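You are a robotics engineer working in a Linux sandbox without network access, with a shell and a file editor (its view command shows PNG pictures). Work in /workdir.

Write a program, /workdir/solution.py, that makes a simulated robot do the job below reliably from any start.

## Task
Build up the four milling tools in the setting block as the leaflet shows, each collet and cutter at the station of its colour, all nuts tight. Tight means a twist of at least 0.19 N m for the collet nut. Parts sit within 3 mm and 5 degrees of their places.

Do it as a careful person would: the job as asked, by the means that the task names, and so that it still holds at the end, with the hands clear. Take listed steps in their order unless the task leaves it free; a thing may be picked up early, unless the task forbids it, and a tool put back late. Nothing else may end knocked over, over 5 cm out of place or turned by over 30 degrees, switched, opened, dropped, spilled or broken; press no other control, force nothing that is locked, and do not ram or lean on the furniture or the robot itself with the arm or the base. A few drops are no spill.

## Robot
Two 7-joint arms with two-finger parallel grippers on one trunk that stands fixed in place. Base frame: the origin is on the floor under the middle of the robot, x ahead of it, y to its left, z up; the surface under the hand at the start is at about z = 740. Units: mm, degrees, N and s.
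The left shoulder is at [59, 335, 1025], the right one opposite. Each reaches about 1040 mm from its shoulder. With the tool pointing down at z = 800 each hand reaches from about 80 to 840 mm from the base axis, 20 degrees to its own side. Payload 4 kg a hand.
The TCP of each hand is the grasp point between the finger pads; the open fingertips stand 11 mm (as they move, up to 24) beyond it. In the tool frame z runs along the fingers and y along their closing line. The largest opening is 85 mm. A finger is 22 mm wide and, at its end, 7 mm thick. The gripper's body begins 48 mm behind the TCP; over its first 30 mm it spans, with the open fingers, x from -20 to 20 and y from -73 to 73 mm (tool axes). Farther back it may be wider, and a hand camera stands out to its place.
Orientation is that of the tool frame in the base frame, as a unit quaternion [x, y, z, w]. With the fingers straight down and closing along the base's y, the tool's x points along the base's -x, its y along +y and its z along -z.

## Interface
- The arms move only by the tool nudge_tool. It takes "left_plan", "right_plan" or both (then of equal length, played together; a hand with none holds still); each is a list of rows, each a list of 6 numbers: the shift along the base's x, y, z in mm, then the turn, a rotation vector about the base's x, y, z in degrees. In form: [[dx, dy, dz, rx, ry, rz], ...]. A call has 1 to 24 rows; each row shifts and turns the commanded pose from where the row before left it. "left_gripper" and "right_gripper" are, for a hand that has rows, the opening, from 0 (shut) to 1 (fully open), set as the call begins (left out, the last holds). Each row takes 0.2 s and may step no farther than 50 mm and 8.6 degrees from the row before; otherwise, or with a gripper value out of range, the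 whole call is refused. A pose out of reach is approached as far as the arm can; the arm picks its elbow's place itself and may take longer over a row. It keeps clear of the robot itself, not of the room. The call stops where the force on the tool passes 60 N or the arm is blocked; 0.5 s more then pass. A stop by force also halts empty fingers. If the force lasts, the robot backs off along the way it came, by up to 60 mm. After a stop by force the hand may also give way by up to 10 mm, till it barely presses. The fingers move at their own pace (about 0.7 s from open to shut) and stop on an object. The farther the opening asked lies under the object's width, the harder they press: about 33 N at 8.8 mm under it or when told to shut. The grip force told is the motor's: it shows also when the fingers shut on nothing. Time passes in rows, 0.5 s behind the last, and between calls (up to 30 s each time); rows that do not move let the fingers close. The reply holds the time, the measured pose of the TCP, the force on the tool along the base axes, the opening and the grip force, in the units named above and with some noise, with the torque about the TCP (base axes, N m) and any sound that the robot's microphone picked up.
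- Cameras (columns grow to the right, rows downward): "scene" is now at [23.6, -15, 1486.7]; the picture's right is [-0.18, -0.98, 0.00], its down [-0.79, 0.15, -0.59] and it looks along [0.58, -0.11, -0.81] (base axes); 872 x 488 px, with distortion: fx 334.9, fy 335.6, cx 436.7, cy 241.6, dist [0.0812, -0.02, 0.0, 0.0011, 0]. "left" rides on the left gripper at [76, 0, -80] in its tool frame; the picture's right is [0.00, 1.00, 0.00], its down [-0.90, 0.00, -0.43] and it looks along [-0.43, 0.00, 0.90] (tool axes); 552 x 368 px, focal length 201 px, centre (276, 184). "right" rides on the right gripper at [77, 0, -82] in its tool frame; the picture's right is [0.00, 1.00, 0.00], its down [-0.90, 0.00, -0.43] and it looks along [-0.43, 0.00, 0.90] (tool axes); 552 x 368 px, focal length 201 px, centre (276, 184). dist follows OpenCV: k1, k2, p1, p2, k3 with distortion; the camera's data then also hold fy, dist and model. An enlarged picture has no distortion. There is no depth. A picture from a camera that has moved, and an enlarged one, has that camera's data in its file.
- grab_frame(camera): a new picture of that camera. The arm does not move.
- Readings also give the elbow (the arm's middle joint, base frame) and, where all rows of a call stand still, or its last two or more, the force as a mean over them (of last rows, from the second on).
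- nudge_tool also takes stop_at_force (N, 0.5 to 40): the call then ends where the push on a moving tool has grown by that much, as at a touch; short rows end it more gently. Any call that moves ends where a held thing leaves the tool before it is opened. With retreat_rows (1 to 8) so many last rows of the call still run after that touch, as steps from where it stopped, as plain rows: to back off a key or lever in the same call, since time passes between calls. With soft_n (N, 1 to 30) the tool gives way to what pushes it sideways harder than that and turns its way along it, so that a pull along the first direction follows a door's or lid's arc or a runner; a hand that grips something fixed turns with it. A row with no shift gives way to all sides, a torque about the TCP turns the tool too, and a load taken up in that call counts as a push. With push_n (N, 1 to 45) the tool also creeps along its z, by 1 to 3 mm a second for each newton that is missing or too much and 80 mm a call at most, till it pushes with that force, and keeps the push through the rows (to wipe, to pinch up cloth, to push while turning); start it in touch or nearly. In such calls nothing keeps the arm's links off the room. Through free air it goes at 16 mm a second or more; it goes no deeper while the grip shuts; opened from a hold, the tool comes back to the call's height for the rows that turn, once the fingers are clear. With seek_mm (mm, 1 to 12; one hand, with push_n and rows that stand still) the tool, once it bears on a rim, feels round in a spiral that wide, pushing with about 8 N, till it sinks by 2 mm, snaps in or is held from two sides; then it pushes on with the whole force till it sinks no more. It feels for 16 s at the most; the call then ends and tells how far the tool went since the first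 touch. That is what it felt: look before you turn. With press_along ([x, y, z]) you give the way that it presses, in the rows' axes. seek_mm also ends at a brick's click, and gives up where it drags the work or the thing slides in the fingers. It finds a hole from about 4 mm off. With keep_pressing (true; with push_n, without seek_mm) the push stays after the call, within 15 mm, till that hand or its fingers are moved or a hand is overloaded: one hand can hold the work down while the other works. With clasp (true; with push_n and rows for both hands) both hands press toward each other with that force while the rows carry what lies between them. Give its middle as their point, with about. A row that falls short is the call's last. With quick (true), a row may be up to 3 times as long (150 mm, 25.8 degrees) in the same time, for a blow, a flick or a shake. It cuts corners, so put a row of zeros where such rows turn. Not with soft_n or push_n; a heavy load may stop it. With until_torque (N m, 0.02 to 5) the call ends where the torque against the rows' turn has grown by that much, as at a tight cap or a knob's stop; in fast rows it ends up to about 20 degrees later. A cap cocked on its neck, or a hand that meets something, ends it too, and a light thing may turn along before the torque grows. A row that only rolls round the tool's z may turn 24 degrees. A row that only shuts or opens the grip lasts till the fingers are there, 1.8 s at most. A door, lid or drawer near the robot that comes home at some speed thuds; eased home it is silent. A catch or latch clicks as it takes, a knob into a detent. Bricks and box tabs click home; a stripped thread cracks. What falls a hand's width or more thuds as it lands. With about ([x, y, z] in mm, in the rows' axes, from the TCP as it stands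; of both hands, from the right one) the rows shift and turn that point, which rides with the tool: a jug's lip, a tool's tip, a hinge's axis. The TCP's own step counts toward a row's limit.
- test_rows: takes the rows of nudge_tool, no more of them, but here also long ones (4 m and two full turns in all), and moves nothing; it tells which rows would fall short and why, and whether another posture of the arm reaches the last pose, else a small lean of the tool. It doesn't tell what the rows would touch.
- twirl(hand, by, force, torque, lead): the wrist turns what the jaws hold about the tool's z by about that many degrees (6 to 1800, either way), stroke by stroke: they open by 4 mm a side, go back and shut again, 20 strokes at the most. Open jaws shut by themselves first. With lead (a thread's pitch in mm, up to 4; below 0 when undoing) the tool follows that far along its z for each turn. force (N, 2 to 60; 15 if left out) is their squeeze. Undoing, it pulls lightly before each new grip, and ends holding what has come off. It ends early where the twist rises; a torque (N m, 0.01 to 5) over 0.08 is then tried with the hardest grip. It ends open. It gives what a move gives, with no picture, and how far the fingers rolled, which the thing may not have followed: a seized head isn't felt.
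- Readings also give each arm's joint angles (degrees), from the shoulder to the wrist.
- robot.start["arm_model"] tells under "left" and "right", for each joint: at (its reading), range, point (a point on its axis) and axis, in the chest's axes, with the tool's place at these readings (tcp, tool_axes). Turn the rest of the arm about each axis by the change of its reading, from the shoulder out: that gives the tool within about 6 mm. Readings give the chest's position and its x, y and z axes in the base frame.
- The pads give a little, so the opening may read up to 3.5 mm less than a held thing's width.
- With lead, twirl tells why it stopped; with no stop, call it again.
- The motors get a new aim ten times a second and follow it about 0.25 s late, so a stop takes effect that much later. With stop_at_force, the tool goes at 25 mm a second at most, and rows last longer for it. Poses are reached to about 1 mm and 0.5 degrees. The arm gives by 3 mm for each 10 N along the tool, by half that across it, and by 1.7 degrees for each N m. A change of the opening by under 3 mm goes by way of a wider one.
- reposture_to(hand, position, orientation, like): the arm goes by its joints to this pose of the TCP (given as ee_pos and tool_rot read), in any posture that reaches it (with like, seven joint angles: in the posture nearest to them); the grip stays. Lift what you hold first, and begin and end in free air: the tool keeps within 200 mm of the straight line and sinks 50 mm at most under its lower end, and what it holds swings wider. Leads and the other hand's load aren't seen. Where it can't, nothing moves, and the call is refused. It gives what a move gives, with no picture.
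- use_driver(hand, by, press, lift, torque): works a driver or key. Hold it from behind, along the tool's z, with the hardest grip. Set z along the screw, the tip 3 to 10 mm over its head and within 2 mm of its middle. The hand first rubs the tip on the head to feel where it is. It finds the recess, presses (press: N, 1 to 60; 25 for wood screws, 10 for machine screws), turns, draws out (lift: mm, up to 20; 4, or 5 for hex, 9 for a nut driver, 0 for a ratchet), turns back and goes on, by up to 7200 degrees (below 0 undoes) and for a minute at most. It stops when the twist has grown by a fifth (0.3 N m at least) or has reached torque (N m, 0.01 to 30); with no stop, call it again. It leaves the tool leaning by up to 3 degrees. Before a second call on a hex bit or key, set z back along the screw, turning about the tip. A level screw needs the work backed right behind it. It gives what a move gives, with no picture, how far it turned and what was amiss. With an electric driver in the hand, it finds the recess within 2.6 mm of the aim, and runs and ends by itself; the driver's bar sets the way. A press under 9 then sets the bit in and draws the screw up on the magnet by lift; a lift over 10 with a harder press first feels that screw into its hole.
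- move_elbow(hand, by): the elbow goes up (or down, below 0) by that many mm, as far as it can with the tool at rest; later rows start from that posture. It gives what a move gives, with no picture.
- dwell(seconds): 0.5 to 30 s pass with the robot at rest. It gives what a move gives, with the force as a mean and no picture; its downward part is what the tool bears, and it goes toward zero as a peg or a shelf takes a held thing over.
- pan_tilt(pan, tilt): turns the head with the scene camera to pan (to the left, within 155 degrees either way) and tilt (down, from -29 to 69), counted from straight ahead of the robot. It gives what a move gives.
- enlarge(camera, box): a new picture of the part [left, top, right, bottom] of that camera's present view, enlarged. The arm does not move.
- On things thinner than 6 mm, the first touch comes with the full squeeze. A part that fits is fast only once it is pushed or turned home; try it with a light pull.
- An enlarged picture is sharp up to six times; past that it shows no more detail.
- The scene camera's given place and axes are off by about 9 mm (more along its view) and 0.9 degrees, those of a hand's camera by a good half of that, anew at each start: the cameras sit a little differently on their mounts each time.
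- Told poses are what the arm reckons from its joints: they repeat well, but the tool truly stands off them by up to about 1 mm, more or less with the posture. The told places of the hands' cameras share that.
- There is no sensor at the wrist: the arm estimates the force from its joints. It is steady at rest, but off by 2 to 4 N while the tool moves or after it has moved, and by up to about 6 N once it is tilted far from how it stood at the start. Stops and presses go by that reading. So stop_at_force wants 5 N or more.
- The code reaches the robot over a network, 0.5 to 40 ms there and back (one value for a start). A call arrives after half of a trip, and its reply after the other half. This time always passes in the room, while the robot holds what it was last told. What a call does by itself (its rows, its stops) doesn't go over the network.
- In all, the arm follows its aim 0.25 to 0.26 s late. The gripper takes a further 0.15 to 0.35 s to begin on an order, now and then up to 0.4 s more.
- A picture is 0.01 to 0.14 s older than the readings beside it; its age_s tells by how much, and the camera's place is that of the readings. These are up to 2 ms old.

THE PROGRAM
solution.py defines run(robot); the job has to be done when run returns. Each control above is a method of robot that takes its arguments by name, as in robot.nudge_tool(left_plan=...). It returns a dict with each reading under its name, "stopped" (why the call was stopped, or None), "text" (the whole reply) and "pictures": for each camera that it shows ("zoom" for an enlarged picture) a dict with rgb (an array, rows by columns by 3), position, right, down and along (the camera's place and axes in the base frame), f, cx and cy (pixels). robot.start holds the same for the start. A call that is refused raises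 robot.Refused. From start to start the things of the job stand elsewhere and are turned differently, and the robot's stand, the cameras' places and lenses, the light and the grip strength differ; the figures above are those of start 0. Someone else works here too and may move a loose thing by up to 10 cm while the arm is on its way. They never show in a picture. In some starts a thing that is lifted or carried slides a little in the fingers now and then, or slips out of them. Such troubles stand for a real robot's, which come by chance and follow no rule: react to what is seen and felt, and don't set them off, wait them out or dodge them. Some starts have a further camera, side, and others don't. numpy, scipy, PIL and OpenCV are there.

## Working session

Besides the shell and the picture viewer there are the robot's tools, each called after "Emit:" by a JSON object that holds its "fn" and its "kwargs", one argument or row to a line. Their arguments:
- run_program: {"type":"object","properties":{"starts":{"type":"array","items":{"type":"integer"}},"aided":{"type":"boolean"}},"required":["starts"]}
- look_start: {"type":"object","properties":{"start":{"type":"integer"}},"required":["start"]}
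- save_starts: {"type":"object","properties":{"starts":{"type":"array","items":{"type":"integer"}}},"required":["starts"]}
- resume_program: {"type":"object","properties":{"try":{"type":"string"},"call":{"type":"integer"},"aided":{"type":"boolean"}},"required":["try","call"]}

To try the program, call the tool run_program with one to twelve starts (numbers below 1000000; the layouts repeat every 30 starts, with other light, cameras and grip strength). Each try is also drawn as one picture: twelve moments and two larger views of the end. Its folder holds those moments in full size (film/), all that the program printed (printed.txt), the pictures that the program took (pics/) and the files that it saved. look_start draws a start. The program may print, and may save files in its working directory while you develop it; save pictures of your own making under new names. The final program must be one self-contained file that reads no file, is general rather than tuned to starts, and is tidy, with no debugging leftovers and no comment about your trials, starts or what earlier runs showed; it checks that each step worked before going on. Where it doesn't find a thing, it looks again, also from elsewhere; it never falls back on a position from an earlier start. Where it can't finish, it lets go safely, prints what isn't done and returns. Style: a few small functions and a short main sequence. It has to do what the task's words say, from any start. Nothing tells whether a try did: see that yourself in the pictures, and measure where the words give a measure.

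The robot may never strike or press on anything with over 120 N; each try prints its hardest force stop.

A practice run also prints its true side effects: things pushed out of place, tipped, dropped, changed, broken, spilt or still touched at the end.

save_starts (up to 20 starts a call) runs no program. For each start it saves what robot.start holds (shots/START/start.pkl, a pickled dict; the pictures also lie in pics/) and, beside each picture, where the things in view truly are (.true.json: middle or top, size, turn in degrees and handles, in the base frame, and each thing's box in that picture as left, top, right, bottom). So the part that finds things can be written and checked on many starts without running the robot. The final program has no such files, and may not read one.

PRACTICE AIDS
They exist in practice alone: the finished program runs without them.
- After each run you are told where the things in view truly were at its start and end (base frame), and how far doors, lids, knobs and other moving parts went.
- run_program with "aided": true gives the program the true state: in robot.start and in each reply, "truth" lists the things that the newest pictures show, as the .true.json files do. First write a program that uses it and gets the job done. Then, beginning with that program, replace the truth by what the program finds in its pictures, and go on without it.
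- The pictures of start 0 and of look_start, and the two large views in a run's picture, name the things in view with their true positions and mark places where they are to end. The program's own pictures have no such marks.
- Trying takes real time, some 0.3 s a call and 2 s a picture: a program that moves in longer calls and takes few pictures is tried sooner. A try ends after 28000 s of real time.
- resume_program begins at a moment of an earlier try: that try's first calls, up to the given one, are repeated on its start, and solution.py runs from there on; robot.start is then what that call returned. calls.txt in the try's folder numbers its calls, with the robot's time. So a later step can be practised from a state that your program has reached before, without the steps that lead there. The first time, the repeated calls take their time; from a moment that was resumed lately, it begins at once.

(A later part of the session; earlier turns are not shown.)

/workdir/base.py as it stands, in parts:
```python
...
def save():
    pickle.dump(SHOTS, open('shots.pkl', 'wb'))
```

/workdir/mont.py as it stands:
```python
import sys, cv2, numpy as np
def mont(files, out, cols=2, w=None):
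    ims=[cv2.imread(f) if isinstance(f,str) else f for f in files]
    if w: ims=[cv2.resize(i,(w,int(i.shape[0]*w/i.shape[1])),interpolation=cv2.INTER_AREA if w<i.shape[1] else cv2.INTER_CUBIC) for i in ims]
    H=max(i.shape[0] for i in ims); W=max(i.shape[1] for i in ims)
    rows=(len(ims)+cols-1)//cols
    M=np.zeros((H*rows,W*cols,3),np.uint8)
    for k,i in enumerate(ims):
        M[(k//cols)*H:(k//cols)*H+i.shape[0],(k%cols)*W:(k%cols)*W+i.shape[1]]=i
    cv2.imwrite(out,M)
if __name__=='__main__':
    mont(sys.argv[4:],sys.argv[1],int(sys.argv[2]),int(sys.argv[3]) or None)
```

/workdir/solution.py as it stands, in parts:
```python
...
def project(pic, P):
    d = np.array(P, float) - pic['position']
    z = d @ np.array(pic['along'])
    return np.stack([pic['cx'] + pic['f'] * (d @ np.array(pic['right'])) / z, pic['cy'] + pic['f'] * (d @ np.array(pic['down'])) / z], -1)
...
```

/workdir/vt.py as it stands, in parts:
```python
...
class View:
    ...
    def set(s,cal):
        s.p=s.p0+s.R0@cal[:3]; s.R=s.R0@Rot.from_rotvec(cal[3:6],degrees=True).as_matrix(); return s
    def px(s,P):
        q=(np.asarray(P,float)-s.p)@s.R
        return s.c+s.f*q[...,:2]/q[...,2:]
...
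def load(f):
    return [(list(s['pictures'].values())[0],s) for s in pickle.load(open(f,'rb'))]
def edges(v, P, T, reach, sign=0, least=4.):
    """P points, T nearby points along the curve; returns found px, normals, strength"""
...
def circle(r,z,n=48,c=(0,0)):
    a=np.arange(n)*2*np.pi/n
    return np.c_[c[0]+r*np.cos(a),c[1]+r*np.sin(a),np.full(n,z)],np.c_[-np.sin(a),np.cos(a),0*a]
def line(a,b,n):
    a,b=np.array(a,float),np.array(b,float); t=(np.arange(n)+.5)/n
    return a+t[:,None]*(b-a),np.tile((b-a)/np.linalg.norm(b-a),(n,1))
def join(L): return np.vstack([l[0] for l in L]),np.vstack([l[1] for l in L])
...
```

View /workdir/v/a.png

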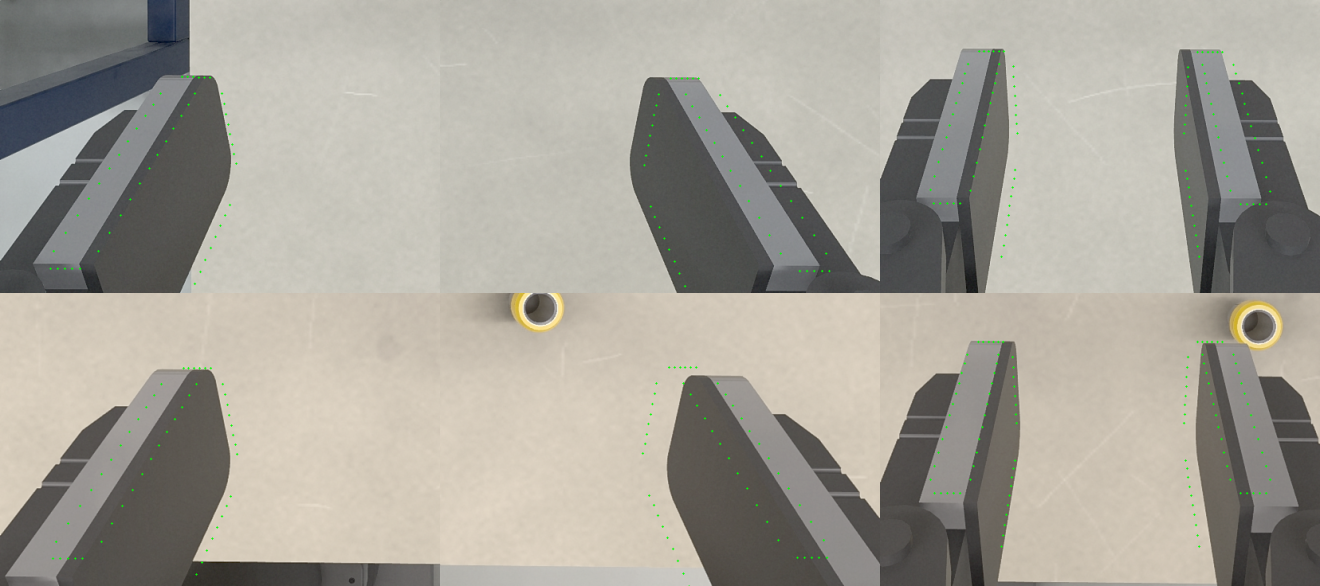

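```bash
cd /workdir; cat >> vt.py <<'EOF'
def field(v,blur,eps=1.5):
    key=('f',round(blur,1))
    d=v.__dict__.setdefault('cache',{})
    if key not in d:
        I=cv2.GaussianBlur(np.sqrt(v.rgb.astype(np.float32))*16,(0,0),blur)
        gx=cv2.Sobel(I,-1,1,0)/8*blur; gy=cv2.Sobel(I,-1,0,1)/8*blur
        xx,yy,xy=(gx*gx).mean(2),(gy*gy).mean(2),(gx*gy).mean(2)
        d[key]=((xx-yy)+2j*xy)/(xx+yy+eps**2)
    return d[key]
def match(v,P,T,shifts,blur):
    t=v.px(P+.05*T)-v.px(P); n=t[:,1]-1j*t[:,0]; n=np.conj(n/abs(n))**2
    a=np.rint(v.px(P[None]+shifts[:,None])).astype(int); h,w=v.rgb.shape[:2]
    ok=(a[...,0]>=0)&(a[...,1]>=0)&(a[...,0]<w)&(a[...,1]<h)
    F=field(v,blur)[np.clip(a[...,1],0,h-1),np.clip(a[...,0],0,w-1)]
    return ((F*n).real*ok).sum(1)
def grid(*axes): return np.stack(np.meshgrid(*axes,indexing='ij'),-1).reshape(-1,len(axes))
EOF
cat > t.py <<'EOF'
from vt import *
C=pickle.load(open('fing.pkl','rb'))
C=[[c[0],c[1],c[3]] for c in C]
def model(g,w):
    a,b,L,d0,t85,e,x2=g; tip=23.4 if w<50 else t85; w=30+e if w<50 else 85
    M=[]
    for s in(1,-1):
        y=lambda d:s*(w/2+d)
        M+=[line([11,y(a),tip-4],[11,y(a),tip-L+1],12),line([11,y(b),tip-4],[11,y(b),tip-L+1],12),line([-11,y(d0),tip-5],[-11,y(d0),tip-25],10),
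            line([11,y(a+.5),tip-L],[11,y(b-.5),tip-L],5),line([x2,y(1),tip],[x2,y(b-.5),tip],6),line([7,y(d0),tip],[-7,y(d0),tip],8)]
    return join(M)
g=np.array([1.5,6.5,36,0,11,0,10]); cal=np.zeros((12,6))
for c,k in zip(C,cal):
    best=np.zeros(3)
    for r,st,bl in((9,1.2,5),(1.5,.4,2)):
        G=best+grid(*[np.arange(-r,r+.01,st)]*3)
        sc=sum(match(v,*model(g,v.w),G,bl) for v in c); best=G[sc.argmax()]
    k[:3]=-best@c[0].R0
x=np.r_[g,cal.ravel()]
for px in(8,6,4,4,3,2,2):
    obs=[[edges(v.set(x[7+6*i:13+6*i]),*model(x[:7],v.w),px,least=4) for v in c] for i,c in enumerate(C)]
    def res(x,split=False):
        M={w:model(x[:7],w)[0] for w in(30,85)}
        R=[np.concatenate([((v.set(x[7+6*i:13+6*i]).px(M[30 if v.w<50 else 85])-q)*n).sum(1)[ok] for v,(q,n,ok) in zip(c,obs[i])]) for i,c in enumerate(C)]
        return R if split else np.concatenate(R+[(x[7:].reshape(-1,6)*[.03,.03,.03,.3,.3,.3]).ravel()])
    x=least_squares(res,x,loss='cauchy',f_scale=px/5,max_nfev=15).x
    print(x[:7],np.median(abs(res(x))))
print(x[7:].reshape(-1,6),x[7:].reshape(-1,6).mean(0)); print([(len(r),round(float(np.median(abs(r))),2)) for r in res(x,True)])
np.save('fingcal.npy',x)
ims=[]
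for c in (C[2],C[5]):
    for v in c:
        im=np.clip(255*(v.rgb[...,::-1]/255.)**.6,0,255).astype(np.uint8)
        for u in v.px(model(x[:7],v.w)[0]): cv2.circle(im,tuple(np.rint(u).astype(int)),1,(0,255,0),-1)
        ims.append(im)
mont(ims[:3],'v/a.png',3)
EOF
time python3 t.py
```

```text
[ 1.85  6.91 37.57  0.28 10.58 -0.42  8.66] 0.35945074294026647
[ 1.84  6.89 37.59  0.27 10.57 -0.41  8.62] 0.3304589367214572
[ 1.87  6.93 37.58  0.3  10.57 -0.44  8.64] 0.2791377892100533
[ 1.88  6.93 37.59  0.3  10.56 -0.44  8.63] 0.2755577292836566
[ 1.88  6.94 37.59  0.3  10.56 -0.43  8.64] 0.24150555678872712
[ 1.88  6.93 37.59  0.3  10.56 -0.41  8.65] 0.19426149328673656
[ 1.87  6.93 37.59  0.3  10.57 -0.4   8.65] 0.19073867427583752
[[ 6.63 -2.92 -1.14  0.17  0.22 -0.41]
 [ 2.04  2.64 -3.92  0.12  0.07  0.05]
 [ 0.32  0.16 -2.8  -0.51  0.52 -0.21]
 [-2.62  4.78 -7.42  0.36  0.6   0.25]
 [ 1.65  0.36 11.6  -0.51 -0.52  0.48]
 [-0.87  1.67  5.65 -0.09 -0.34 -0.65]
 [ 1.81 -4.79 -2.22  0.15  0.12  0.01]
 [ 2.91  2.36 -1.55 -0.11 -0.1  -0.49]
 [ 0.98 -0.87 -4.14 -0.26  0.19 -0.07]
 [-4.7  -4.3  -9.44  0.22 -0.23  0.12]
 [ 3.05 -1.03  3.4  -0.46 -0.4   0.02]
 [ 2.17  2.88 -6.59  0.03  0.12  0.51]] [ 1.11  0.08 -1.55 -0.07  0.02 -0.03]
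[(187, 0.14), (212, 0.16), (191, 0.25), (211, 0.13), (182, 0.14), (174, 0.24), (187, 0.66), (212, 0.27), (179, 0.2), (203, 0.21), (188, 0.31), (211, 0.2)]
real	0m11.008s
user	0m18.941s
sys	0m0.326s
```

View /workdir/v/a.png

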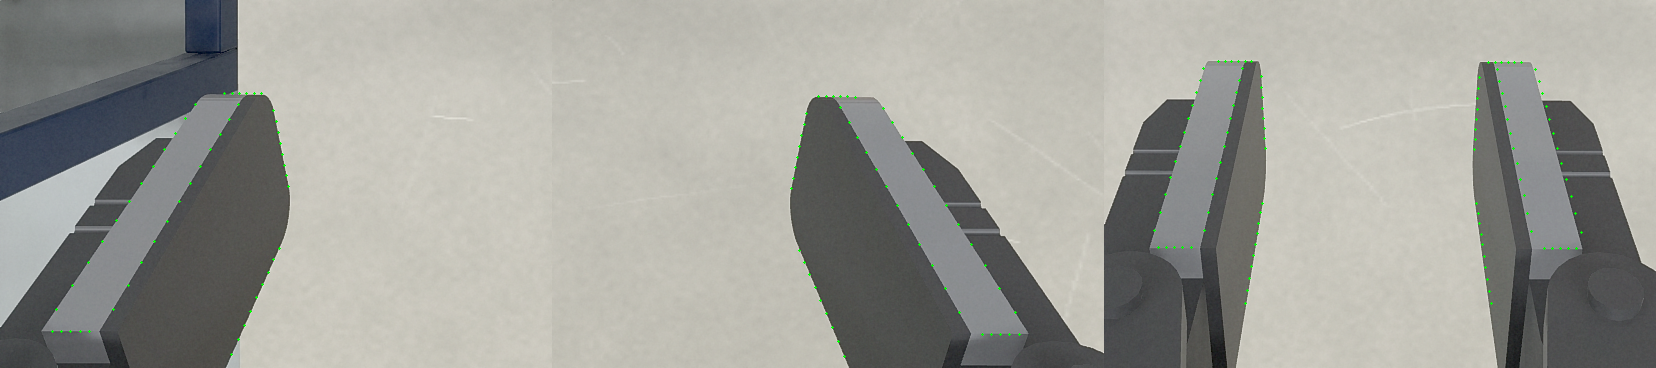

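```bash
cd /workdir
cat > p1_vision.py <<'EOF'
"""Builds up four milling tools in the setting block: holders, collets, cutters, then nuts.

Each hand camera is calibrated on its own finger pads. Parts are found, and measured on the bench,
in the fingers and in the block, by fitting their edges to the pictures. Units: mm, degrees, N.
"""
from dataclasses import dataclass, field, replace

import cv2
import numpy as np
from scipy import ndimage
from scipy.spatial.transform import Rotation

UP = np.array([0.0, 0.0, 1.0])


class Trouble(Exception):
    """A step did not work out."""


# ---------------------------------------------------------------- geometry

def turn(vector):
    return Rotation.from_rotvec(vector, degrees=True).as_matrix()


def turn_z(angle):
    return turn([0, 0, angle])


def wrap(angle, period=360):
    return (angle + period / 2) % period - period / 2


def heading(vector):
    return np.degrees(np.arctan2(vector[1], vector[0]))


def span(half, step):
    return np.arange(-int(half / step), int(half / step) + 1) * step


def grid(*axes):
    return np.stack(np.meshgrid(*axes, indexing="ij"), -1).reshape(-1, len(axes)).astype(float)


def line(a, b, count):
    """Edge samples, one to a row: a point and the edge's direction there."""
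    a, b = np.array(a, float), np.array(b, float)
    points = a + (np.arange(count)[:, None] + 0.5) / count * (b - a)
    return np.c_[points, np.tile((b - a) / np.linalg.norm(b - a), (count, 1))]


def ring(radius, z, count=36, flat=np.inf):
    a = (np.arange(count) + 0.5) * 2 * np.pi / count
    x, y = radius * np.cos(a), radius * np.sin(a)
    edge = np.c_[x, np.clip(y, -flat, flat), z + 0 * a, -np.sin(a), np.cos(a), 0 * a]
    edge[abs(y) > flat, 3:] = [1, 0, 0]
    return edge


def moved(edge, place, axes=np.eye(3)):
    return np.c_[edge[:, :3] @ axes.T + place, edge[:, 3:] @ axes.T]


@dataclass
class Shape:
    """A turned part, with z running from its foot along its axis."""
    profile: list        # (radius, z) of the outside, from foot to top
    rings: list          # (radius, z) of the circular edges that show
    bore: float = 0.0
    flat: float = np.inf

    @property
    def height(self):
        return self.profile[-1][1]

    def radius(self, z):
        r, at = np.array(self.profile).T
        return np.interp(z, at, r, left=-1, right=-1)

    def hides(self, points, eye):
        """Which of these points (part frame) the part covers as seen from the eye."""
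        way = eye - points
        way /= np.linalg.norm(way, axis=1, keepdims=True)
        q = points[:, None] + np.r_[0.6:6:0.9, 7:110:3][:, None] * way[:, None]
        rho = np.hypot(q[..., 0], q[..., 1])
        return ((rho < self.radius(q[..., 2]) - 0.15) & (rho > self.bore + 0.15)
                & (abs(q[..., 1]) < self.flat - 0.15)).any(1)

    def outline(self, eye):
        """The circles and flanks that are in sight from the eye (part frame)."""
        edges = [ring(r, z, int(20 + 1.6 * r), self.flat) for r, z in self.rings]
        for (r0, z0), (r1, z1) in zip(self.profile, self.profile[1:]):
            cosine = (r0 + (eye[2] - z0) * (r1 - r0) / (z1 - z0)) / np.hypot(*eye[:2])
            if z1 - z0 > 5 and abs(cosine) < 0.9 and r0 < self.flat:
                for a in np.arctan2(eye[1], eye[0]) + np.arccos(cosine) * np.array([-1, 1]):
                    c, s = np.cos(a), np.sin(a)
                    edges.append(line([r0 * c, r0 * s, z0], [r1 * c, r1 * s, z1], int((z1 - z0) / 2.5)))
        edge = np.vstack(edges)
        return edge[~self.hides(edge[:, :3], eye)]


# ---------------------------------------------------------------- pictures

class View:
    """A picture with its camera's pose, corrected by the mount's error (shift and turn)."""

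    def __init__(self, picture, mount):
        self.rgb, self.f = picture["rgb"], picture["f"]
        self.centre = np.array([picture["cx"], picture["cy"]]) - 0.5
        axes = Rotation.from_matrix(np.array([picture[k] for k in ("right", "down", "along")]).T).as_matrix()
        self.eye = np.array(picture["position"]) + axes @ mount[:3]
        self.axes = axes @ turn(mount[3:])
        self.soft = 16 * np.sqrt(self.rgb.astype(np.float32))
        self.sharp = cv2.GaussianBlur(self.soft, (0, 0), 0.9)
        self.fields = {}

    def pixel(self, points):
        q = (points - self.eye) @ self.axes
        return self.centre + self.f * q[..., :2] / np.maximum(q[..., 2:], 1)

    def ground(self, pixel, z):
        way = self.axes @ np.r_[(pixel - self.centre) / self.f, 1]
        return self.eye + way * (z - self.eye[2]) / way[2]

    def scale(self, point):
        """Pixels per mm at this point."""
        return self.f / max((point - self.eye) @ self.axes[:, 2], 1)

    def shows(self, points, margin=2):
        at = self.pixel(points)
        return ((at > margin) & (at < np.array(self.rgb.shape[1::-1]) - 1 - margin)).all(-1)

    def sample(self, image, points):
        """The image's values at these points' pixels; zero outside the picture."""
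        at = np.rint(self.pixel(points)).astype(int)
        inside = ((at >= 0) & (at < image.shape[1::-1])).all(-1)
        at[~inside] = 0
        values = image[at[..., 1], at[..., 0]]
        values[~inside] = 0
        return values

    def normals(self, edge):
        along = self.pixel(edge[:, :3] + 0.05 * edge[:, 3:]) - self.pixel(edge[:, :3])
        return along[:, ::-1] * [1, -1] / (np.linalg.norm(along, axis=1, keepdims=True) + 1e-9)

    def agreement(self, edge, shifts, blur):
        """For each shift, how well the picture's edges run along these samples (1 at best)."""
        blur = round(max(1.0, blur * self.scale(edge[:, :3].mean(0))) * 2) / 2
        if blur not in self.fields:
            self.fields[blur] = edge_directions(self.soft, blur)
        normal = self.normals(edge) @ [1, -1j]
        return (self.sample(self.fields[blur], edge[:, :3] + shifts[:, None]) * normal ** 2).real.mean(1)

    def nearest_edges(self, edge, reach):
        """Across each sample, the picture's edge within reach (mm): its pixel, normal and whether it is there."""
        reach = max(2, round(reach * self.scale(edge[:, :3].mean(0))))
        steps = span(reach + 1, 0.5)
        start, normal = self.pixel(edge[:, :3]), self.normals(edge)
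        path = (start[:, None] + steps[:, None] * normal[:, None]).astype(np.float32)
        strip = cv2.remap(self.sharp, path[..., 0], path[..., 1], cv2.INTER_CUBIC)
        slope = np.linalg.norm(strip[:, 2:] - strip[:, :-2], axis=2)
        before, here, after = slope[:, :-2], slope[:, 1:-1], slope[:, 2:]
        peaks = np.sqrt(here) * (here >= before) * (here >= after) * np.exp(-(steps[2:-2] / reach) ** 2)
        best = np.arange(len(edge)), peaks.argmax(1)
        bend = np.minimum(before - 2 * here + after, -1e-6)[best]
        offset = steps[2:-2][best[1]] + np.clip((before - after)[best] / bend / 4, -0.5, 0.5)
        there = (peaks[best] > 0) & (here[best] > 3.5) & self.shows(edge[:, :3], reach + 2)
        return start + offset[:, None] * normal, normal, there


def edge_directions(image, blur):
    """Edge normals as complex numbers of twice their angle; near length 1 where the edge is clear."""
    image = cv2.GaussianBlur(image, (0, 0), blur)
    slope = (cv2.Sobel(image, -1, 1, 0) + 1j * cv2.Sobel(image, -1, 0, 1)) * (blur / 8)
    return (slope ** 2).mean(2) / ((abs(slope) ** 2).mean(2) + 4)


def fit(sights, centre, freedom, reaches):
    """Shift, and turn about the centre, that lay the edges on their pictures.

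    sights pairs views with edge samples. Each row of freedom is a likely error: a shift and a turn.
    """
    freedom = np.array(freedom, float)

    def shifted(edge, x):
        return moved(moved(edge, -centre), centre + (x @ freedom)[:3], turn((x @ freedom)[3:]))

    x, unit = np.zeros(len(freedom)), np.eye(len(freedom))
    for reach in reaches:
        found = [view.nearest_edges(shifted(edge, x), reach) for view, edge in sights]

        def misses(x):
            return np.concatenate([((view.pixel(shifted(edge, x)[:, :3]) - at) * normal).sum(1)[there]
                                   / view.scale(centre) for (view, edge), (at, normal, there) in zip(sights, found)])

        slopes = np.array([misses(x + 0.01 * step) - misses(x) for step in unit]).T / 0.01
        for _ in range(4):
            miss = misses(x)
            weight = 1 / (miss ** 2 + (reach / 3) ** 2) / 3
            x = x - np.linalg.solve(slopes.T * weight @ slopes + unit, slopes.T * weight @ miss + x)
    return (x @ freedom)[:3], turn((x @ freedom)[3:])


def freedoms(shift, angle=(0, 0, 0), axes=np.eye(3)):
    """Likely errors along and about the given axes, as rows for fit."""
    rows = np.diag(np.r_[shift, angle].astype(float))
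    return moved(rows[rows.any(1)], 0, axes)


def pad_edges(width):
    """Edges of the two finger pads in the tool frame."""
    tip, edges = fingertip(width), []
    for side in (1, -1):
        face, inner, outer = (side * (width / 2 + d) for d in (0.3, 1.87, 6.93))
        edges += [line([11, y, tip - 4], [11, y, tip - 36], 14) for y in (inner, outer)]
        edges += [line([-11, face, tip - 5], [-11, face, tip - 25], 10),
                  line([11, inner, tip - 37.6], [11, outer, tip - 37.6], 6),
                  line([8.65, inner, tip], [8.65, outer - side, tip], 6),
                  line([7, face, tip], [-7, face, tip], 8)]
    return np.vstack(edges)


def fingertip(width):
    """How far the fingertips stand beyond the TCP at this opening."""
    return np.interp(width, [30, 45, 60, 72, 85], [23.4, 22.1, 19.2, 15.7, 10.57])


def mount_error(views, place, axes):
    """The camera's error on its mount, from uncorrected views of the wide open fingers; and the fit's quality."""
    pads = moved(pad_edges(85), place, axes)
    shift = np.zeros(3)
    for half, step in ((13, 1.3), (1.6, 0.4)):
        shifts = shift + grid(*[span(half, step)] * 3)
        shift = shifts[sum(view.agreement(pads, shifts, step / 2.5) for view in views).argmax()]
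    pads, eye, camera = moved(pads, shift), views[0].eye, views[0].axes
    more, rotation = fit([(view, pads) for view in views], eye, freedoms([3] * 3, [0.4] * 3), (0.6, 0.4, 0.3, 0.2, 0.2))
    pads = moved(moved(pads, -eye), eye + more, rotation)
    quality = sum(view.agreement(pads, np.zeros((1, 3)), 0.1)[0] for view in views)
    error = np.r_[-(shift + rotation.T @ more), Rotation.from_matrix(rotation.T).as_rotvec(degrees=True)]
    return np.r_[error[:3] @ camera, error[3:] @ camera], quality
EOF
cat > t.py <<'EOF'
from p1_vision import *
import pickle,time
np.set_printoptions(precision=2, suppress=True, linewidth=180)
ref=np.load('fingcal.npy')[7:].reshape(-1,6); i=0; M={}
for s in (1,2,3,7,12,18):
    S=pickle.load(open(f'runs/006_start{s}/shots.pkl','rb'))
    for hand in('left','right'):
        L=[r for r in S if r['hand']==hand and r['tag']=='f85'][:2]; a=L[0]['arm']
        t=time.time()
        m,q=mount_error([View(r['pictures']['zoom'],np.zeros(6)) for r in L],np.array(a[hand+'_ee_pos']),Rotation.from_quat(a[hand+'_tool_rot']).as_matrix())
        print(s,hand,m,m-ref[i],round(q,2),round(time.time()-t,2)); i+=1; M[s,hand]=m
S=pickle.load(open('s003.pkl','rb')); L=S[2:4]; a=L[0]['arm']; hand='right'
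m,q=mount_error([View(r['pictures']['zoom'],np.zeros(6)) for r in L],np.array(a[hand+'_ee_pos']),Rotation.from_quat(a[hand+'_tool_rot']).as_matrix()); print(m,q); M[0,'right']=m
pickle.dump(M,open('mounts.pkl','wb'))
EOF
python3 t.py
```

```text
1 left [ 7.44 -3.   -1.28  0.    0.   -0.  ] [ 0.81 -0.08 -0.14 -0.17 -0.22  0.41] 0.74 0.35
1 right [ 2.13  2.39 -3.86 -0.   -0.    0.  ] [ 0.1  -0.25  0.06 -0.13 -0.07 -0.05] 0.95 0.27
2 left [ 1.6   0.99 -2.99 -0.   -0.    0.  ] [ 1.28  0.83 -0.19  0.51 -0.52  0.21] 0.92 0.29
2 right [-1.66  3.97 -7.26  0.    0.    0.  ] [ 0.96 -0.81  0.16 -0.36 -0.59 -0.25] 0.74 0.27
3 left [ 0.29  1.21 11.21 -0.   -0.    0.  ] [-1.36  0.84 -0.39  0.51  0.51 -0.47] 0.67 0.28
3 right [-0.85  2.16  4.75 -0.    0.   -0.  ] [ 0.02  0.49 -0.89  0.09  0.34  0.65] 0.72 0.26
7 left [ 2.08 -5.15 -2.16  0.   -0.    0.  ] [ 0.28 -0.36  0.05 -0.15 -0.13 -0.01] 0.77 0.27
7 right [ 3.14  2.63 -1.69 -0.    0.   -0.  ] [ 0.24  0.27 -0.15  0.11  0.11  0.49] 0.79 0.27
12 left [ 1.39 -0.42 -4.29  0.    0.   -0.  ] [ 0.41  0.46 -0.14  0.26 -0.19  0.06] 0.93 0.32
12 right [-5.28 -4.7  -9.26 -0.   -0.    0.  ] [-0.59 -0.4   0.18 -0.22  0.22 -0.12] 0.93 0.26
18 left [ 2.25 -0.35  3.06 -0.   -0.   -0.  ] [-0.8   0.69 -0.34  0.46  0.4  -0.03] 0.79 0.29
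18 right [ 1.97  2.61 -6.36  0.   -0.    0.01] [-0.2  -0.27  0.23 -0.03 -0.13 -0.5 ] 0.8 0.27
[-1.64 -0.43  4.74 -0.    0.   -0.  ] 0.4606050732751845
```

```bash
cd /workdir && ls -la && cat p1_vision.py
```

```text
total 62908
drwxr-xr-x  7 agent agent     4096 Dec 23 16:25 .
drwxr-xr-x 22 root  root      4096 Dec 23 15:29 ..
-rw-r--r--  1 agent agent     2513 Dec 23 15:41 base.py
-rw-r--r--  1 agent agent      608 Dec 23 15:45 cal003.npy
-rw-r--r--  1 agent agent     1468 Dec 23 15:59 exp.py
-rw-r--r--  1 agent agent 29289325 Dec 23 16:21 fing.pkl
-rw-r--r--  1 agent agent      760 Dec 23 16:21 fingcal.npy
-rw-r--r--  1 agent agent      196 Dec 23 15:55 last.sh
-rw-r--r--  1 agent agent      656 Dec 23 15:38 mont.py
-rw-r--r--  1 agent agent     1225 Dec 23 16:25 mounts.pkl
-rw-r--r--  1 agent agent    10518 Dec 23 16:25 p1_vision.py
drwxr-xr-x  2 agent agent     4096 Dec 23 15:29 pics
drwxr-xr-x 12 agent agent     4096 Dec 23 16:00 runs
-rw-r--r--  1 agent agent 27022995 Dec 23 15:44 s003.pkl
-rw-r--r--  1 agent agent  8013010 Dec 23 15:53 s004.pkl
drwxr-xr-x 22 agent agent     4096 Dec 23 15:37 shots
-rw-r--r--  1 agent agent     3981 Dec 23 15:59 solution.py
drwxr-xr-x  3 agent agent     4096 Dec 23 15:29 start0
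-rw-r--r--  1 agent agent      924 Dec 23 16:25 t.py
drwxr-xr-x  2 agent agent     4096 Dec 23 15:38 v
-rw-r--r--  1 agent agent     3825 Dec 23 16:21 vt.py
"""Builds up four milling tools in the setting block: holders, collets, cutters, then nuts.

Each hand camera is calibrated on its own finger pads. Parts are found, and measured on the bench,
in the fingers and in the block, by fitting their edges to the pictures. Units: mm, degrees, N.
"""
from dataclasses import dataclass, field, replace

import cv2
import numpy as np
from scipy import ndimage
from scipy.spatial.transform import Rotation

UP = np.array([0.0, 0.0, 1.0])


class Trouble(Exception):
    """A step did not work out."""


# ---------------------------------------------------------------- geometry

def turn(vector):
    return Rotation.from_rotvec(vector, degrees=True).as_matrix()


def turn_z(angle):
    return turn([0, 0, angle])


def wrap(angle, period=360):
    return (angle + period / 2) % period - period / 2


def heading(vector):
    return np.degrees(np.arctan2(vector[1], vector[0]))


def span(half, step):
    return np.arange(-int(half / step), int(half / step) + 1) * step


def grid(*axes):
    return np.stack(np.meshgrid(*axes, indexing="ij"), -1).reshape(-1, len(axes)).astype(float)


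def line(a, b, count):
    """Edge samples, one to a row: a point and the edge's direction there."""
    a, b = np.array(a, float), np.array(b, float)
    points = a + (np.arange(count)[:, None] + 0.5) / count * (b - a)
    return np.c_[points, np.tile((b - a) / np.linalg.norm(b - a), (count, 1))]


def ring(radius, z, count=36, flat=np.inf):
    a = (np.arange(count) + 0.5) * 2 * np.pi / count
    x, y = radius * np.cos(a), radius * np.sin(a)
    edge = np.c_[x, np.clip(y, -flat, flat), z + 0 * a, -np.sin(a), np.cos(a), 0 * a]
    edge[abs(y) > flat, 3:] = [1, 0, 0]
    return edge


def moved(edge, place, axes=np.eye(3)):
    return np.c_[edge[:, :3] @ axes.T + place, edge[:, 3:] @ axes.T]


@dataclass
class Shape:
    """A turned part, with z running from its foot along its axis."""
    profile: list        # (radius, z) of the outside, from foot to top
    rings: list          # (radius, z) of the circular edges that show
    bore: float = 0.0
    flat: float = np.inf

    @property
    def height(self):
        return self.profile[-1][1]

    def radius(self, z):
        r, at = np.array(self.profile).T
        return np.interp(z, at, r, left=-1, right=-1)

    def hides(self, points, eye):
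        """Which of these points (part frame) the part covers as seen from the eye."""
        way = eye - points
        way /= np.linalg.norm(way, axis=1, keepdims=True)
        q = points[:, None] + np.r_[0.6:6:0.9, 7:110:3][:, None] * way[:, None]
        rho = np.hypot(q[..., 0], q[..., 1])
        return ((rho < self.radius(q[..., 2]) - 0.15) & (rho > self.bore + 0.15)
                & (abs(q[..., 1]) < self.flat - 0.15)).any(1)

    def outline(self, eye):
        """The circles and flanks that are in sight from the eye (part frame)."""
        edges = [ring(r, z, int(20 + 1.6 * r), self.flat) for r, z in self.rings]
        for (r0, z0), (r1, z1) in zip(self.profile, self.profile[1:]):
            cosine = (r0 + (eye[2] - z0) * (r1 - r0) / (z1 - z0)) / np.hypot(*eye[:2])
            if z1 - z0 > 5 and abs(cosine) < 0.9 and r0 < self.flat:
                for a in np.arctan2(eye[1], eye[0]) + np.arccos(cosine) * np.array([-1, 1]):
                    c, s = np.cos(a), np.sin(a)
                    edges.append(line([r0 * c, r0 * s, z0], [r1 * c, r1 * s, z1], int((z1 - z0) / 2.5)))
        edge = np.vstack(edges)
        return edge[~self.hides(edge[:, :3], eye)]


# ---------------------------------------------------------------- pictures

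class View:
    """A picture with its camera's pose, corrected by the mount's error (shift and turn)."""

    def __init__(self, picture, mount):
        self.rgb, self.f = picture["rgb"], picture["f"]
        self.centre = np.array([picture["cx"], picture["cy"]]) - 0.5
        axes = Rotation.from_matrix(np.array([picture[k] for k in ("right", "down", "along")]).T).as_matrix()
        self.eye = np.array(picture["position"]) + axes @ mount[:3]
        self.axes = axes @ turn(mount[3:])
        self.soft = 16 * np.sqrt(self.rgb.astype(np.float32))
        self.sharp = cv2.GaussianBlur(self.soft, (0, 0), 0.9)
        self.fields = {}

    def pixel(self, points):
        q = (points - self.eye) @ self.axes
        return self.centre + self.f * q[..., :2] / np.maximum(q[..., 2:], 1)

    def ground(self, pixel, z):
        way = self.axes @ np.r_[(pixel - self.centre) / self.f, 1]
        return self.eye + way * (z - self.eye[2]) / way[2]

    def scale(self, point):
        """Pixels per mm at this point."""
        return self.f / max((point - self.eye) @ self.axes[:, 2], 1)

    def shows(self, points, margin=2):
        at = self.pixel(points)
        return ((at > margin) & (at < np.array(self.rgb.shape[1::-1]) - 1 - margin)).all(-1)

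    def sample(self, image, points):
        """The image's values at these points' pixels; zero outside the picture."""
        at = np.rint(self.pixel(points)).astype(int)
        inside = ((at >= 0) & (at < image.shape[1::-1])).all(-1)
        at[~inside] = 0
        values = image[at[..., 1], at[..., 0]]
        values[~inside] = 0
        return values

    def normals(self, edge):
        along = self.pixel(edge[:, :3] + 0.05 * edge[:, 3:]) - self.pixel(edge[:, :3])
        return along[:, ::-1] * [1, -1] / (np.linalg.norm(along, axis=1, keepdims=True) + 1e-9)

    def agreement(self, edge, shifts, blur):
        """For each shift, how well the picture's edges run along these samples (1 at best)."""
        blur = round(max(1.0, blur * self.scale(edge[:, :3].mean(0))) * 2) / 2
        if blur not in self.fields:
            self.fields[blur] = edge_directions(self.soft, blur)
        normal = self.normals(edge) @ [1, -1j]
        return (self.sample(self.fields[blur], edge[:, :3] + shifts[:, None]) * normal ** 2).real.mean(1)

    def nearest_edges(self, edge, reach):
        """Across each sample, the picture's edge within reach (mm): its pixel, normal and whether it is there."""
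        reach = max(2, round(reach * self.scale(edge[:, :3].mean(0))))
        steps = span(reach + 1, 0.5)
        start, normal = self.pixel(edge[:, :3]), self.normals(edge)
        path = (start[:, None] + steps[:, None] * normal[:, None]).astype(np.float32)
        strip = cv2.remap(self.sharp, path[..., 0], path[..., 1], cv2.INTER_CUBIC)
        slope = np.linalg.norm(strip[:, 2:] - strip[:, :-2], axis=2)
        before, here, after = slope[:, :-2], slope[:, 1:-1], slope[:, 2:]
        peaks = np.sqrt(here) * (here >= before) * (here >= after) * np.exp(-(steps[2:-2] / reach) ** 2)
        best = np.arange(len(edge)), peaks.argmax(1)
        bend = np.minimum(before - 2 * here + after, -1e-6)[best]
        offset = steps[2:-2][best[1]] + np.clip((before - after)[best] / bend / 4, -0.5, 0.5)
        there = (peaks[best] > 0) & (here[best] > 3.5) & self.shows(edge[:, :3], reach + 2)
        return start + offset[:, None] * normal, normal, there


def edge_directions(image, blur):
    """Edge normals as complex numbers of twice their angle; near length 1 where the edge is clear."""
    image = cv2.GaussianBlur(image, (0, 0), blur)
    slope = (cv2.Sobel(image, -1, 1, 0) + 1j * cv2.Sobel(image, -1, 0, 1)) * (blur / 8)
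    return (slope ** 2).mean(2) / ((abs(slope) ** 2).mean(2) + 4)


def fit(sights, centre, freedom, reaches):
    """Shift, and turn about the centre, that lay the edges on their pictures.

    sights pairs views with edge samples. Each row of freedom is a likely error: a shift and a turn.
    """
    freedom = np.array(freedom, float)

    def shifted(edge, x):
        return moved(moved(edge, -centre), centre + (x @ freedom)[:3], turn((x @ freedom)[3:]))

    x, unit = np.zeros(len(freedom)), np.eye(len(freedom))
    for reach in reaches:
        found = [view.nearest_edges(shifted(edge, x), reach) for view, edge in sights]

        def misses(x):
            return np.concatenate([((view.pixel(shifted(edge, x)[:, :3]) - at) * normal).sum(1)[there]
                                   / view.scale(centre) for (view, edge), (at, normal, there) in zip(sights, found)])

        slopes = np.array([misses(x + 0.01 * step) - misses(x) for step in unit]).T / 0.01
        for _ in range(4):
            miss = misses(x)
            weight = 1 / (miss ** 2 + (reach / 3) ** 2) / 3
            x = x - np.linalg.solve(slopes.T * weight @ slopes + unit, slopes.T * weight @ miss + x)
    return (x @ freedom)[:3], turn((x @ freedom)[3:])


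def freedoms(shift, angle=(0, 0, 0), axes=np.eye(3)):
    """Likely errors along and about the given axes, as rows for fit."""
    rows = np.diag(np.r_[shift, angle].astype(float))
    return moved(rows[rows.any(1)], 0, axes)


def pad_edges(width):
    """Edges of the two finger pads in the tool frame."""
    tip, edges = fingertip(width), []
    for side in (1, -1):
        face, inner, outer = (side * (width / 2 + d) for d in (0.3, 1.87, 6.93))
        edges += [line([11, y, tip - 4], [11, y, tip - 36], 14) for y in (inner, outer)]
        edges += [line([-11, face, tip - 5], [-11, face, tip - 25], 10),
                  line([11, inner, tip - 37.6], [11, outer, tip - 37.6], 6),
                  line([8.65, inner, tip], [8.65, outer - side, tip], 6),
                  line([7, face, tip], [-7, face, tip], 8)]
    return np.vstack(edges)


def fingertip(width):
    """How far the fingertips stand beyond the TCP at this opening."""
    return np.interp(width, [30, 45, 60, 72, 85], [23.4, 22.1, 19.2, 15.7, 10.57])


def mount_error(views, place, axes):
    """The camera's error on its mount, from uncorrected views of the wide open fingers; and the fit's quality."""
    pads = moved(pad_edges(85), place, axes)
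    shift = np.zeros(3)
    for half, step in ((13, 1.3), (1.6, 0.4)):
        shifts = shift + grid(*[span(half, step)] * 3)
        shift = shifts[sum(view.agreement(pads, shifts, step / 2.5) for view in views).argmax()]
    pads, eye, camera = moved(pads, shift), views[0].eye, views[0].axes
    more, rotation = fit([(view, pads) for view in views], eye, freedoms([3] * 3, [0.4] * 3), (0.6, 0.4, 0.3, 0.2, 0.2))
    pads = moved(moved(pads, -eye), eye + more, rotation)
    quality = sum(view.agreement(pads, np.zeros((1, 3)), 0.1)[0] for view in views)
    error = np.r_[-(shift + rotation.T @ more), Rotation.from_matrix(rotation.T).as_rotvec(degrees=True)]
    return np.r_[error[:3] @ camera, error[3:] @ camera], quality
```

```bash
cd /workdir && cat base.py && cat exp.py && cat mont.py && cat last.sh && ls runs shots | head -60
```

```text
import time, pickle
import numpy as np
from scipy.spatial.transform import Rotation as Rot

DOWN = Rot.from_quat([0, 1, 0, 0])
def pose(yaw=0, tilt=0):
    return Rot.from_euler('z', yaw, degrees=True) * Rot.from_euler('y', -tilt, degrees=True) * DOWN
class Arm:
    def __init__(s, robot, name):
        s.robot, s.name = robot, name
        s.r = robot.start
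    @property
    def p(s): return np.array(s.r[s.name + '_ee_pos'], float)
    @property
    def R(s): return Rot.from_quat(s.r[s.name + '_tool_rot'])
    def show(s, tag=''):
        r, n = s.r, s.name
        print(tag, 't', r['t'], s.p, (s.R*DOWN.inv()).as_euler('ZYX', degrees=True).round(1), 'F', r[n+'_ft_force'], 'T', r[n+'_wrist_torque'], 'w', r[n+'_grip_width'], r[n+'_gripper_force'], 'J', r[n+'_joint angles'], 'stop', r['stopped'], [l for l in r['text'].split('\n') if not l.startswith(('left_','right_','t:','chest','head'))])
    def rows(s, rows, grip=None, **kw):
        kw[s.name + '_plan'] = [[float(x) for x in r] for r in rows]
        if grip is not None: kw[s.name + '_gripper'] = float(np.clip(grip / 85, 0, 1))
        s.r = s.robot.nudge_tool(**kw)
        return s.r
    def move(s, p, R=None, step=40, grip=None, **kw):
        d = np.array(p, float) - s.p
        w = np.zeros(3) if R is None else (R * s.R.inv()).as_rotvec(degrees=True)
        n = int(max(1, np.ceil(np.linalg.norm(d) / step), np.ceil(np.linalg.norm(w) / 8)))
        rows = [np.r_[d, w] / n] * n
        while rows:
            s.rows(rows[:24], grip, **kw); rows = rows[24:]
        return s.r
def project(pic, P):
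    d = np.array(P, float) - pic['position']
    z = d @ np.array(pic['along'])
    return np.stack([pic['cx'] + pic['f'] * (d @ np.array(pic['right'])) / z, pic['cy'] + pic['f'] * (d @ np.array(pic['down'])) / z], -1)
SHOTS = []
def zoom(arm, P, half, cam=None):
    cam = cam or arm.name
    p, R = arm.p, arm.R
    c = p + R.apply([76.5, 0, -81])
    pic = dict(position=c, right=R.apply([0, 1, 0]), down=R.apply([-.903, 0, -.43]), along=R.apply([-.43, 0, .903]), f=201.3, cx=276, cy=184)
    u, v = project(pic, P)
    h = max(31, 201.3 * half / np.linalg.norm(c - P))
    w = 1.5 * h
    u = np.clip(u, w, 552 - w); v = np.clip(v, h, 368 - h)
    r = arm.robot.enlarge(camera=cam, box=[int(u - w), int(v - h), int(u + w), int(v + h)])
    SHOTS.append({k: v for k, v in r.items()})
    SHOTS[-1]['arm'] = arm.r.copy(); SHOTS[-1]['arm'].pop('pictures', None)
    return r
def save():
    pickle.dump(SHOTS, open('shots.pkl', 'wb'))
def snap(A, box, tag):
    r = A.robot.enlarge(camera=A.name, box=box) if box else A.robot.grab_frame(camera=A.name)
    r = dict(r); r['arm'] = {k:v for k,v in A.r.items() if k not in('pictures','truth','arm_model')}; r['tag']=tag; r['hand']=A.name
    SHOTS.append(r)
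def run(robot):
    t0=time.time()
    A = Arm(robot, 'right'); L = Arm(robot, 'left')
    Z = [[0]*6]
    for H, y in ((L,1),(A,-1)):
        R = Rot.from_euler('y', -25, degrees=True) * pose(180)
        like = [-14,30,-40,80,20,70,0]
        try:
            H.r = robot.reposture_to(hand=H.name, position=[450, 330*y, 1040], orientation=list(map(float,R.as_quat())), like=like); H.show('repost')
        except robot.Refused as e: print('refused', e)
        print(H.r[H.name+'_elbow'])
        snap(H, [140,200,260,280], 'f85'); snap(H, [292,200,412,280], 'f85'); snap(H, [141,190,411,368], 'f85')
        H.rows(Z, grip=30); H.show()
        snap(H, [216,195,336,275], 'f30')
        H.rows(Z, grip=85); H.show()
        for p in ([450,200 if y>0 else -430,1040],[680,150 if y>0 else -430,1040])+(([600,-150,1040],) if y<0 else ()):
            H.move(p); H.show()
            snap(H, None, 'all')
            for u in (66,256):
                for v in (20,130):
                    snap(H, [u,v,u+230,v+153], 'tile')
        if y>0: H.move([350,480,1040]); H.show()
    print(robot.test_rows(right_plan=[[0,0,-200,0,0,0],[400,0,0,0,0,0]]))
    print(time.time()-t0, time.time())
    save()
import sys, cv2, numpy as np
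def mont(files, out, cols=2, w=None):
    ims=[cv2.imread(f) if isinstance(f,str) else f for f in files]
    if w: ims=[cv2.resize(i,(w,int(i.shape[0]*w/i.shape[1])),interpolation=cv2.INTER_AREA if w<i.shape[1] else cv2.INTER_CUBIC) for i in ims]
    H=max(i.shape[0] for i in ims); W=max(i.shape[1] for i in ims)
    rows=(len(ims)+cols-1)//cols
    M=np.zeros((H*rows,W*cols,3),np.uint8)
    for k,i in enumerate(ims):
        M[(k//cols)*H:(k//cols)*H+i.shape[0],(k%cols)*W:(k%cols)*W+i.shape[1]]=i
    cv2.imwrite(out,M)
if __name__=='__main__':
    mont(sys.argv[4:],sys.argv[1],int(sys.argv[2]),int(sys.argv[3]) or None)
D=${1:-$(ls -d runs/* | tail -1)}; echo $D; sed -e 's/ J \[[^]]*\]//; s/"\(right\|left\) joints allow[^"]*"//; s/stop None//; s/the force on the tool changed by as much[^[]*\[.*//' $D/printed.txt
runs:
002_start0
003_start0
004_start0
005_start0
006_start1
006_start12
006_start18
006_start2
006_start3
006_start7

shots:
0
1
10
11
12
13
14
15
16
17
18
19
2
3
4
5
6
7
8
9
```

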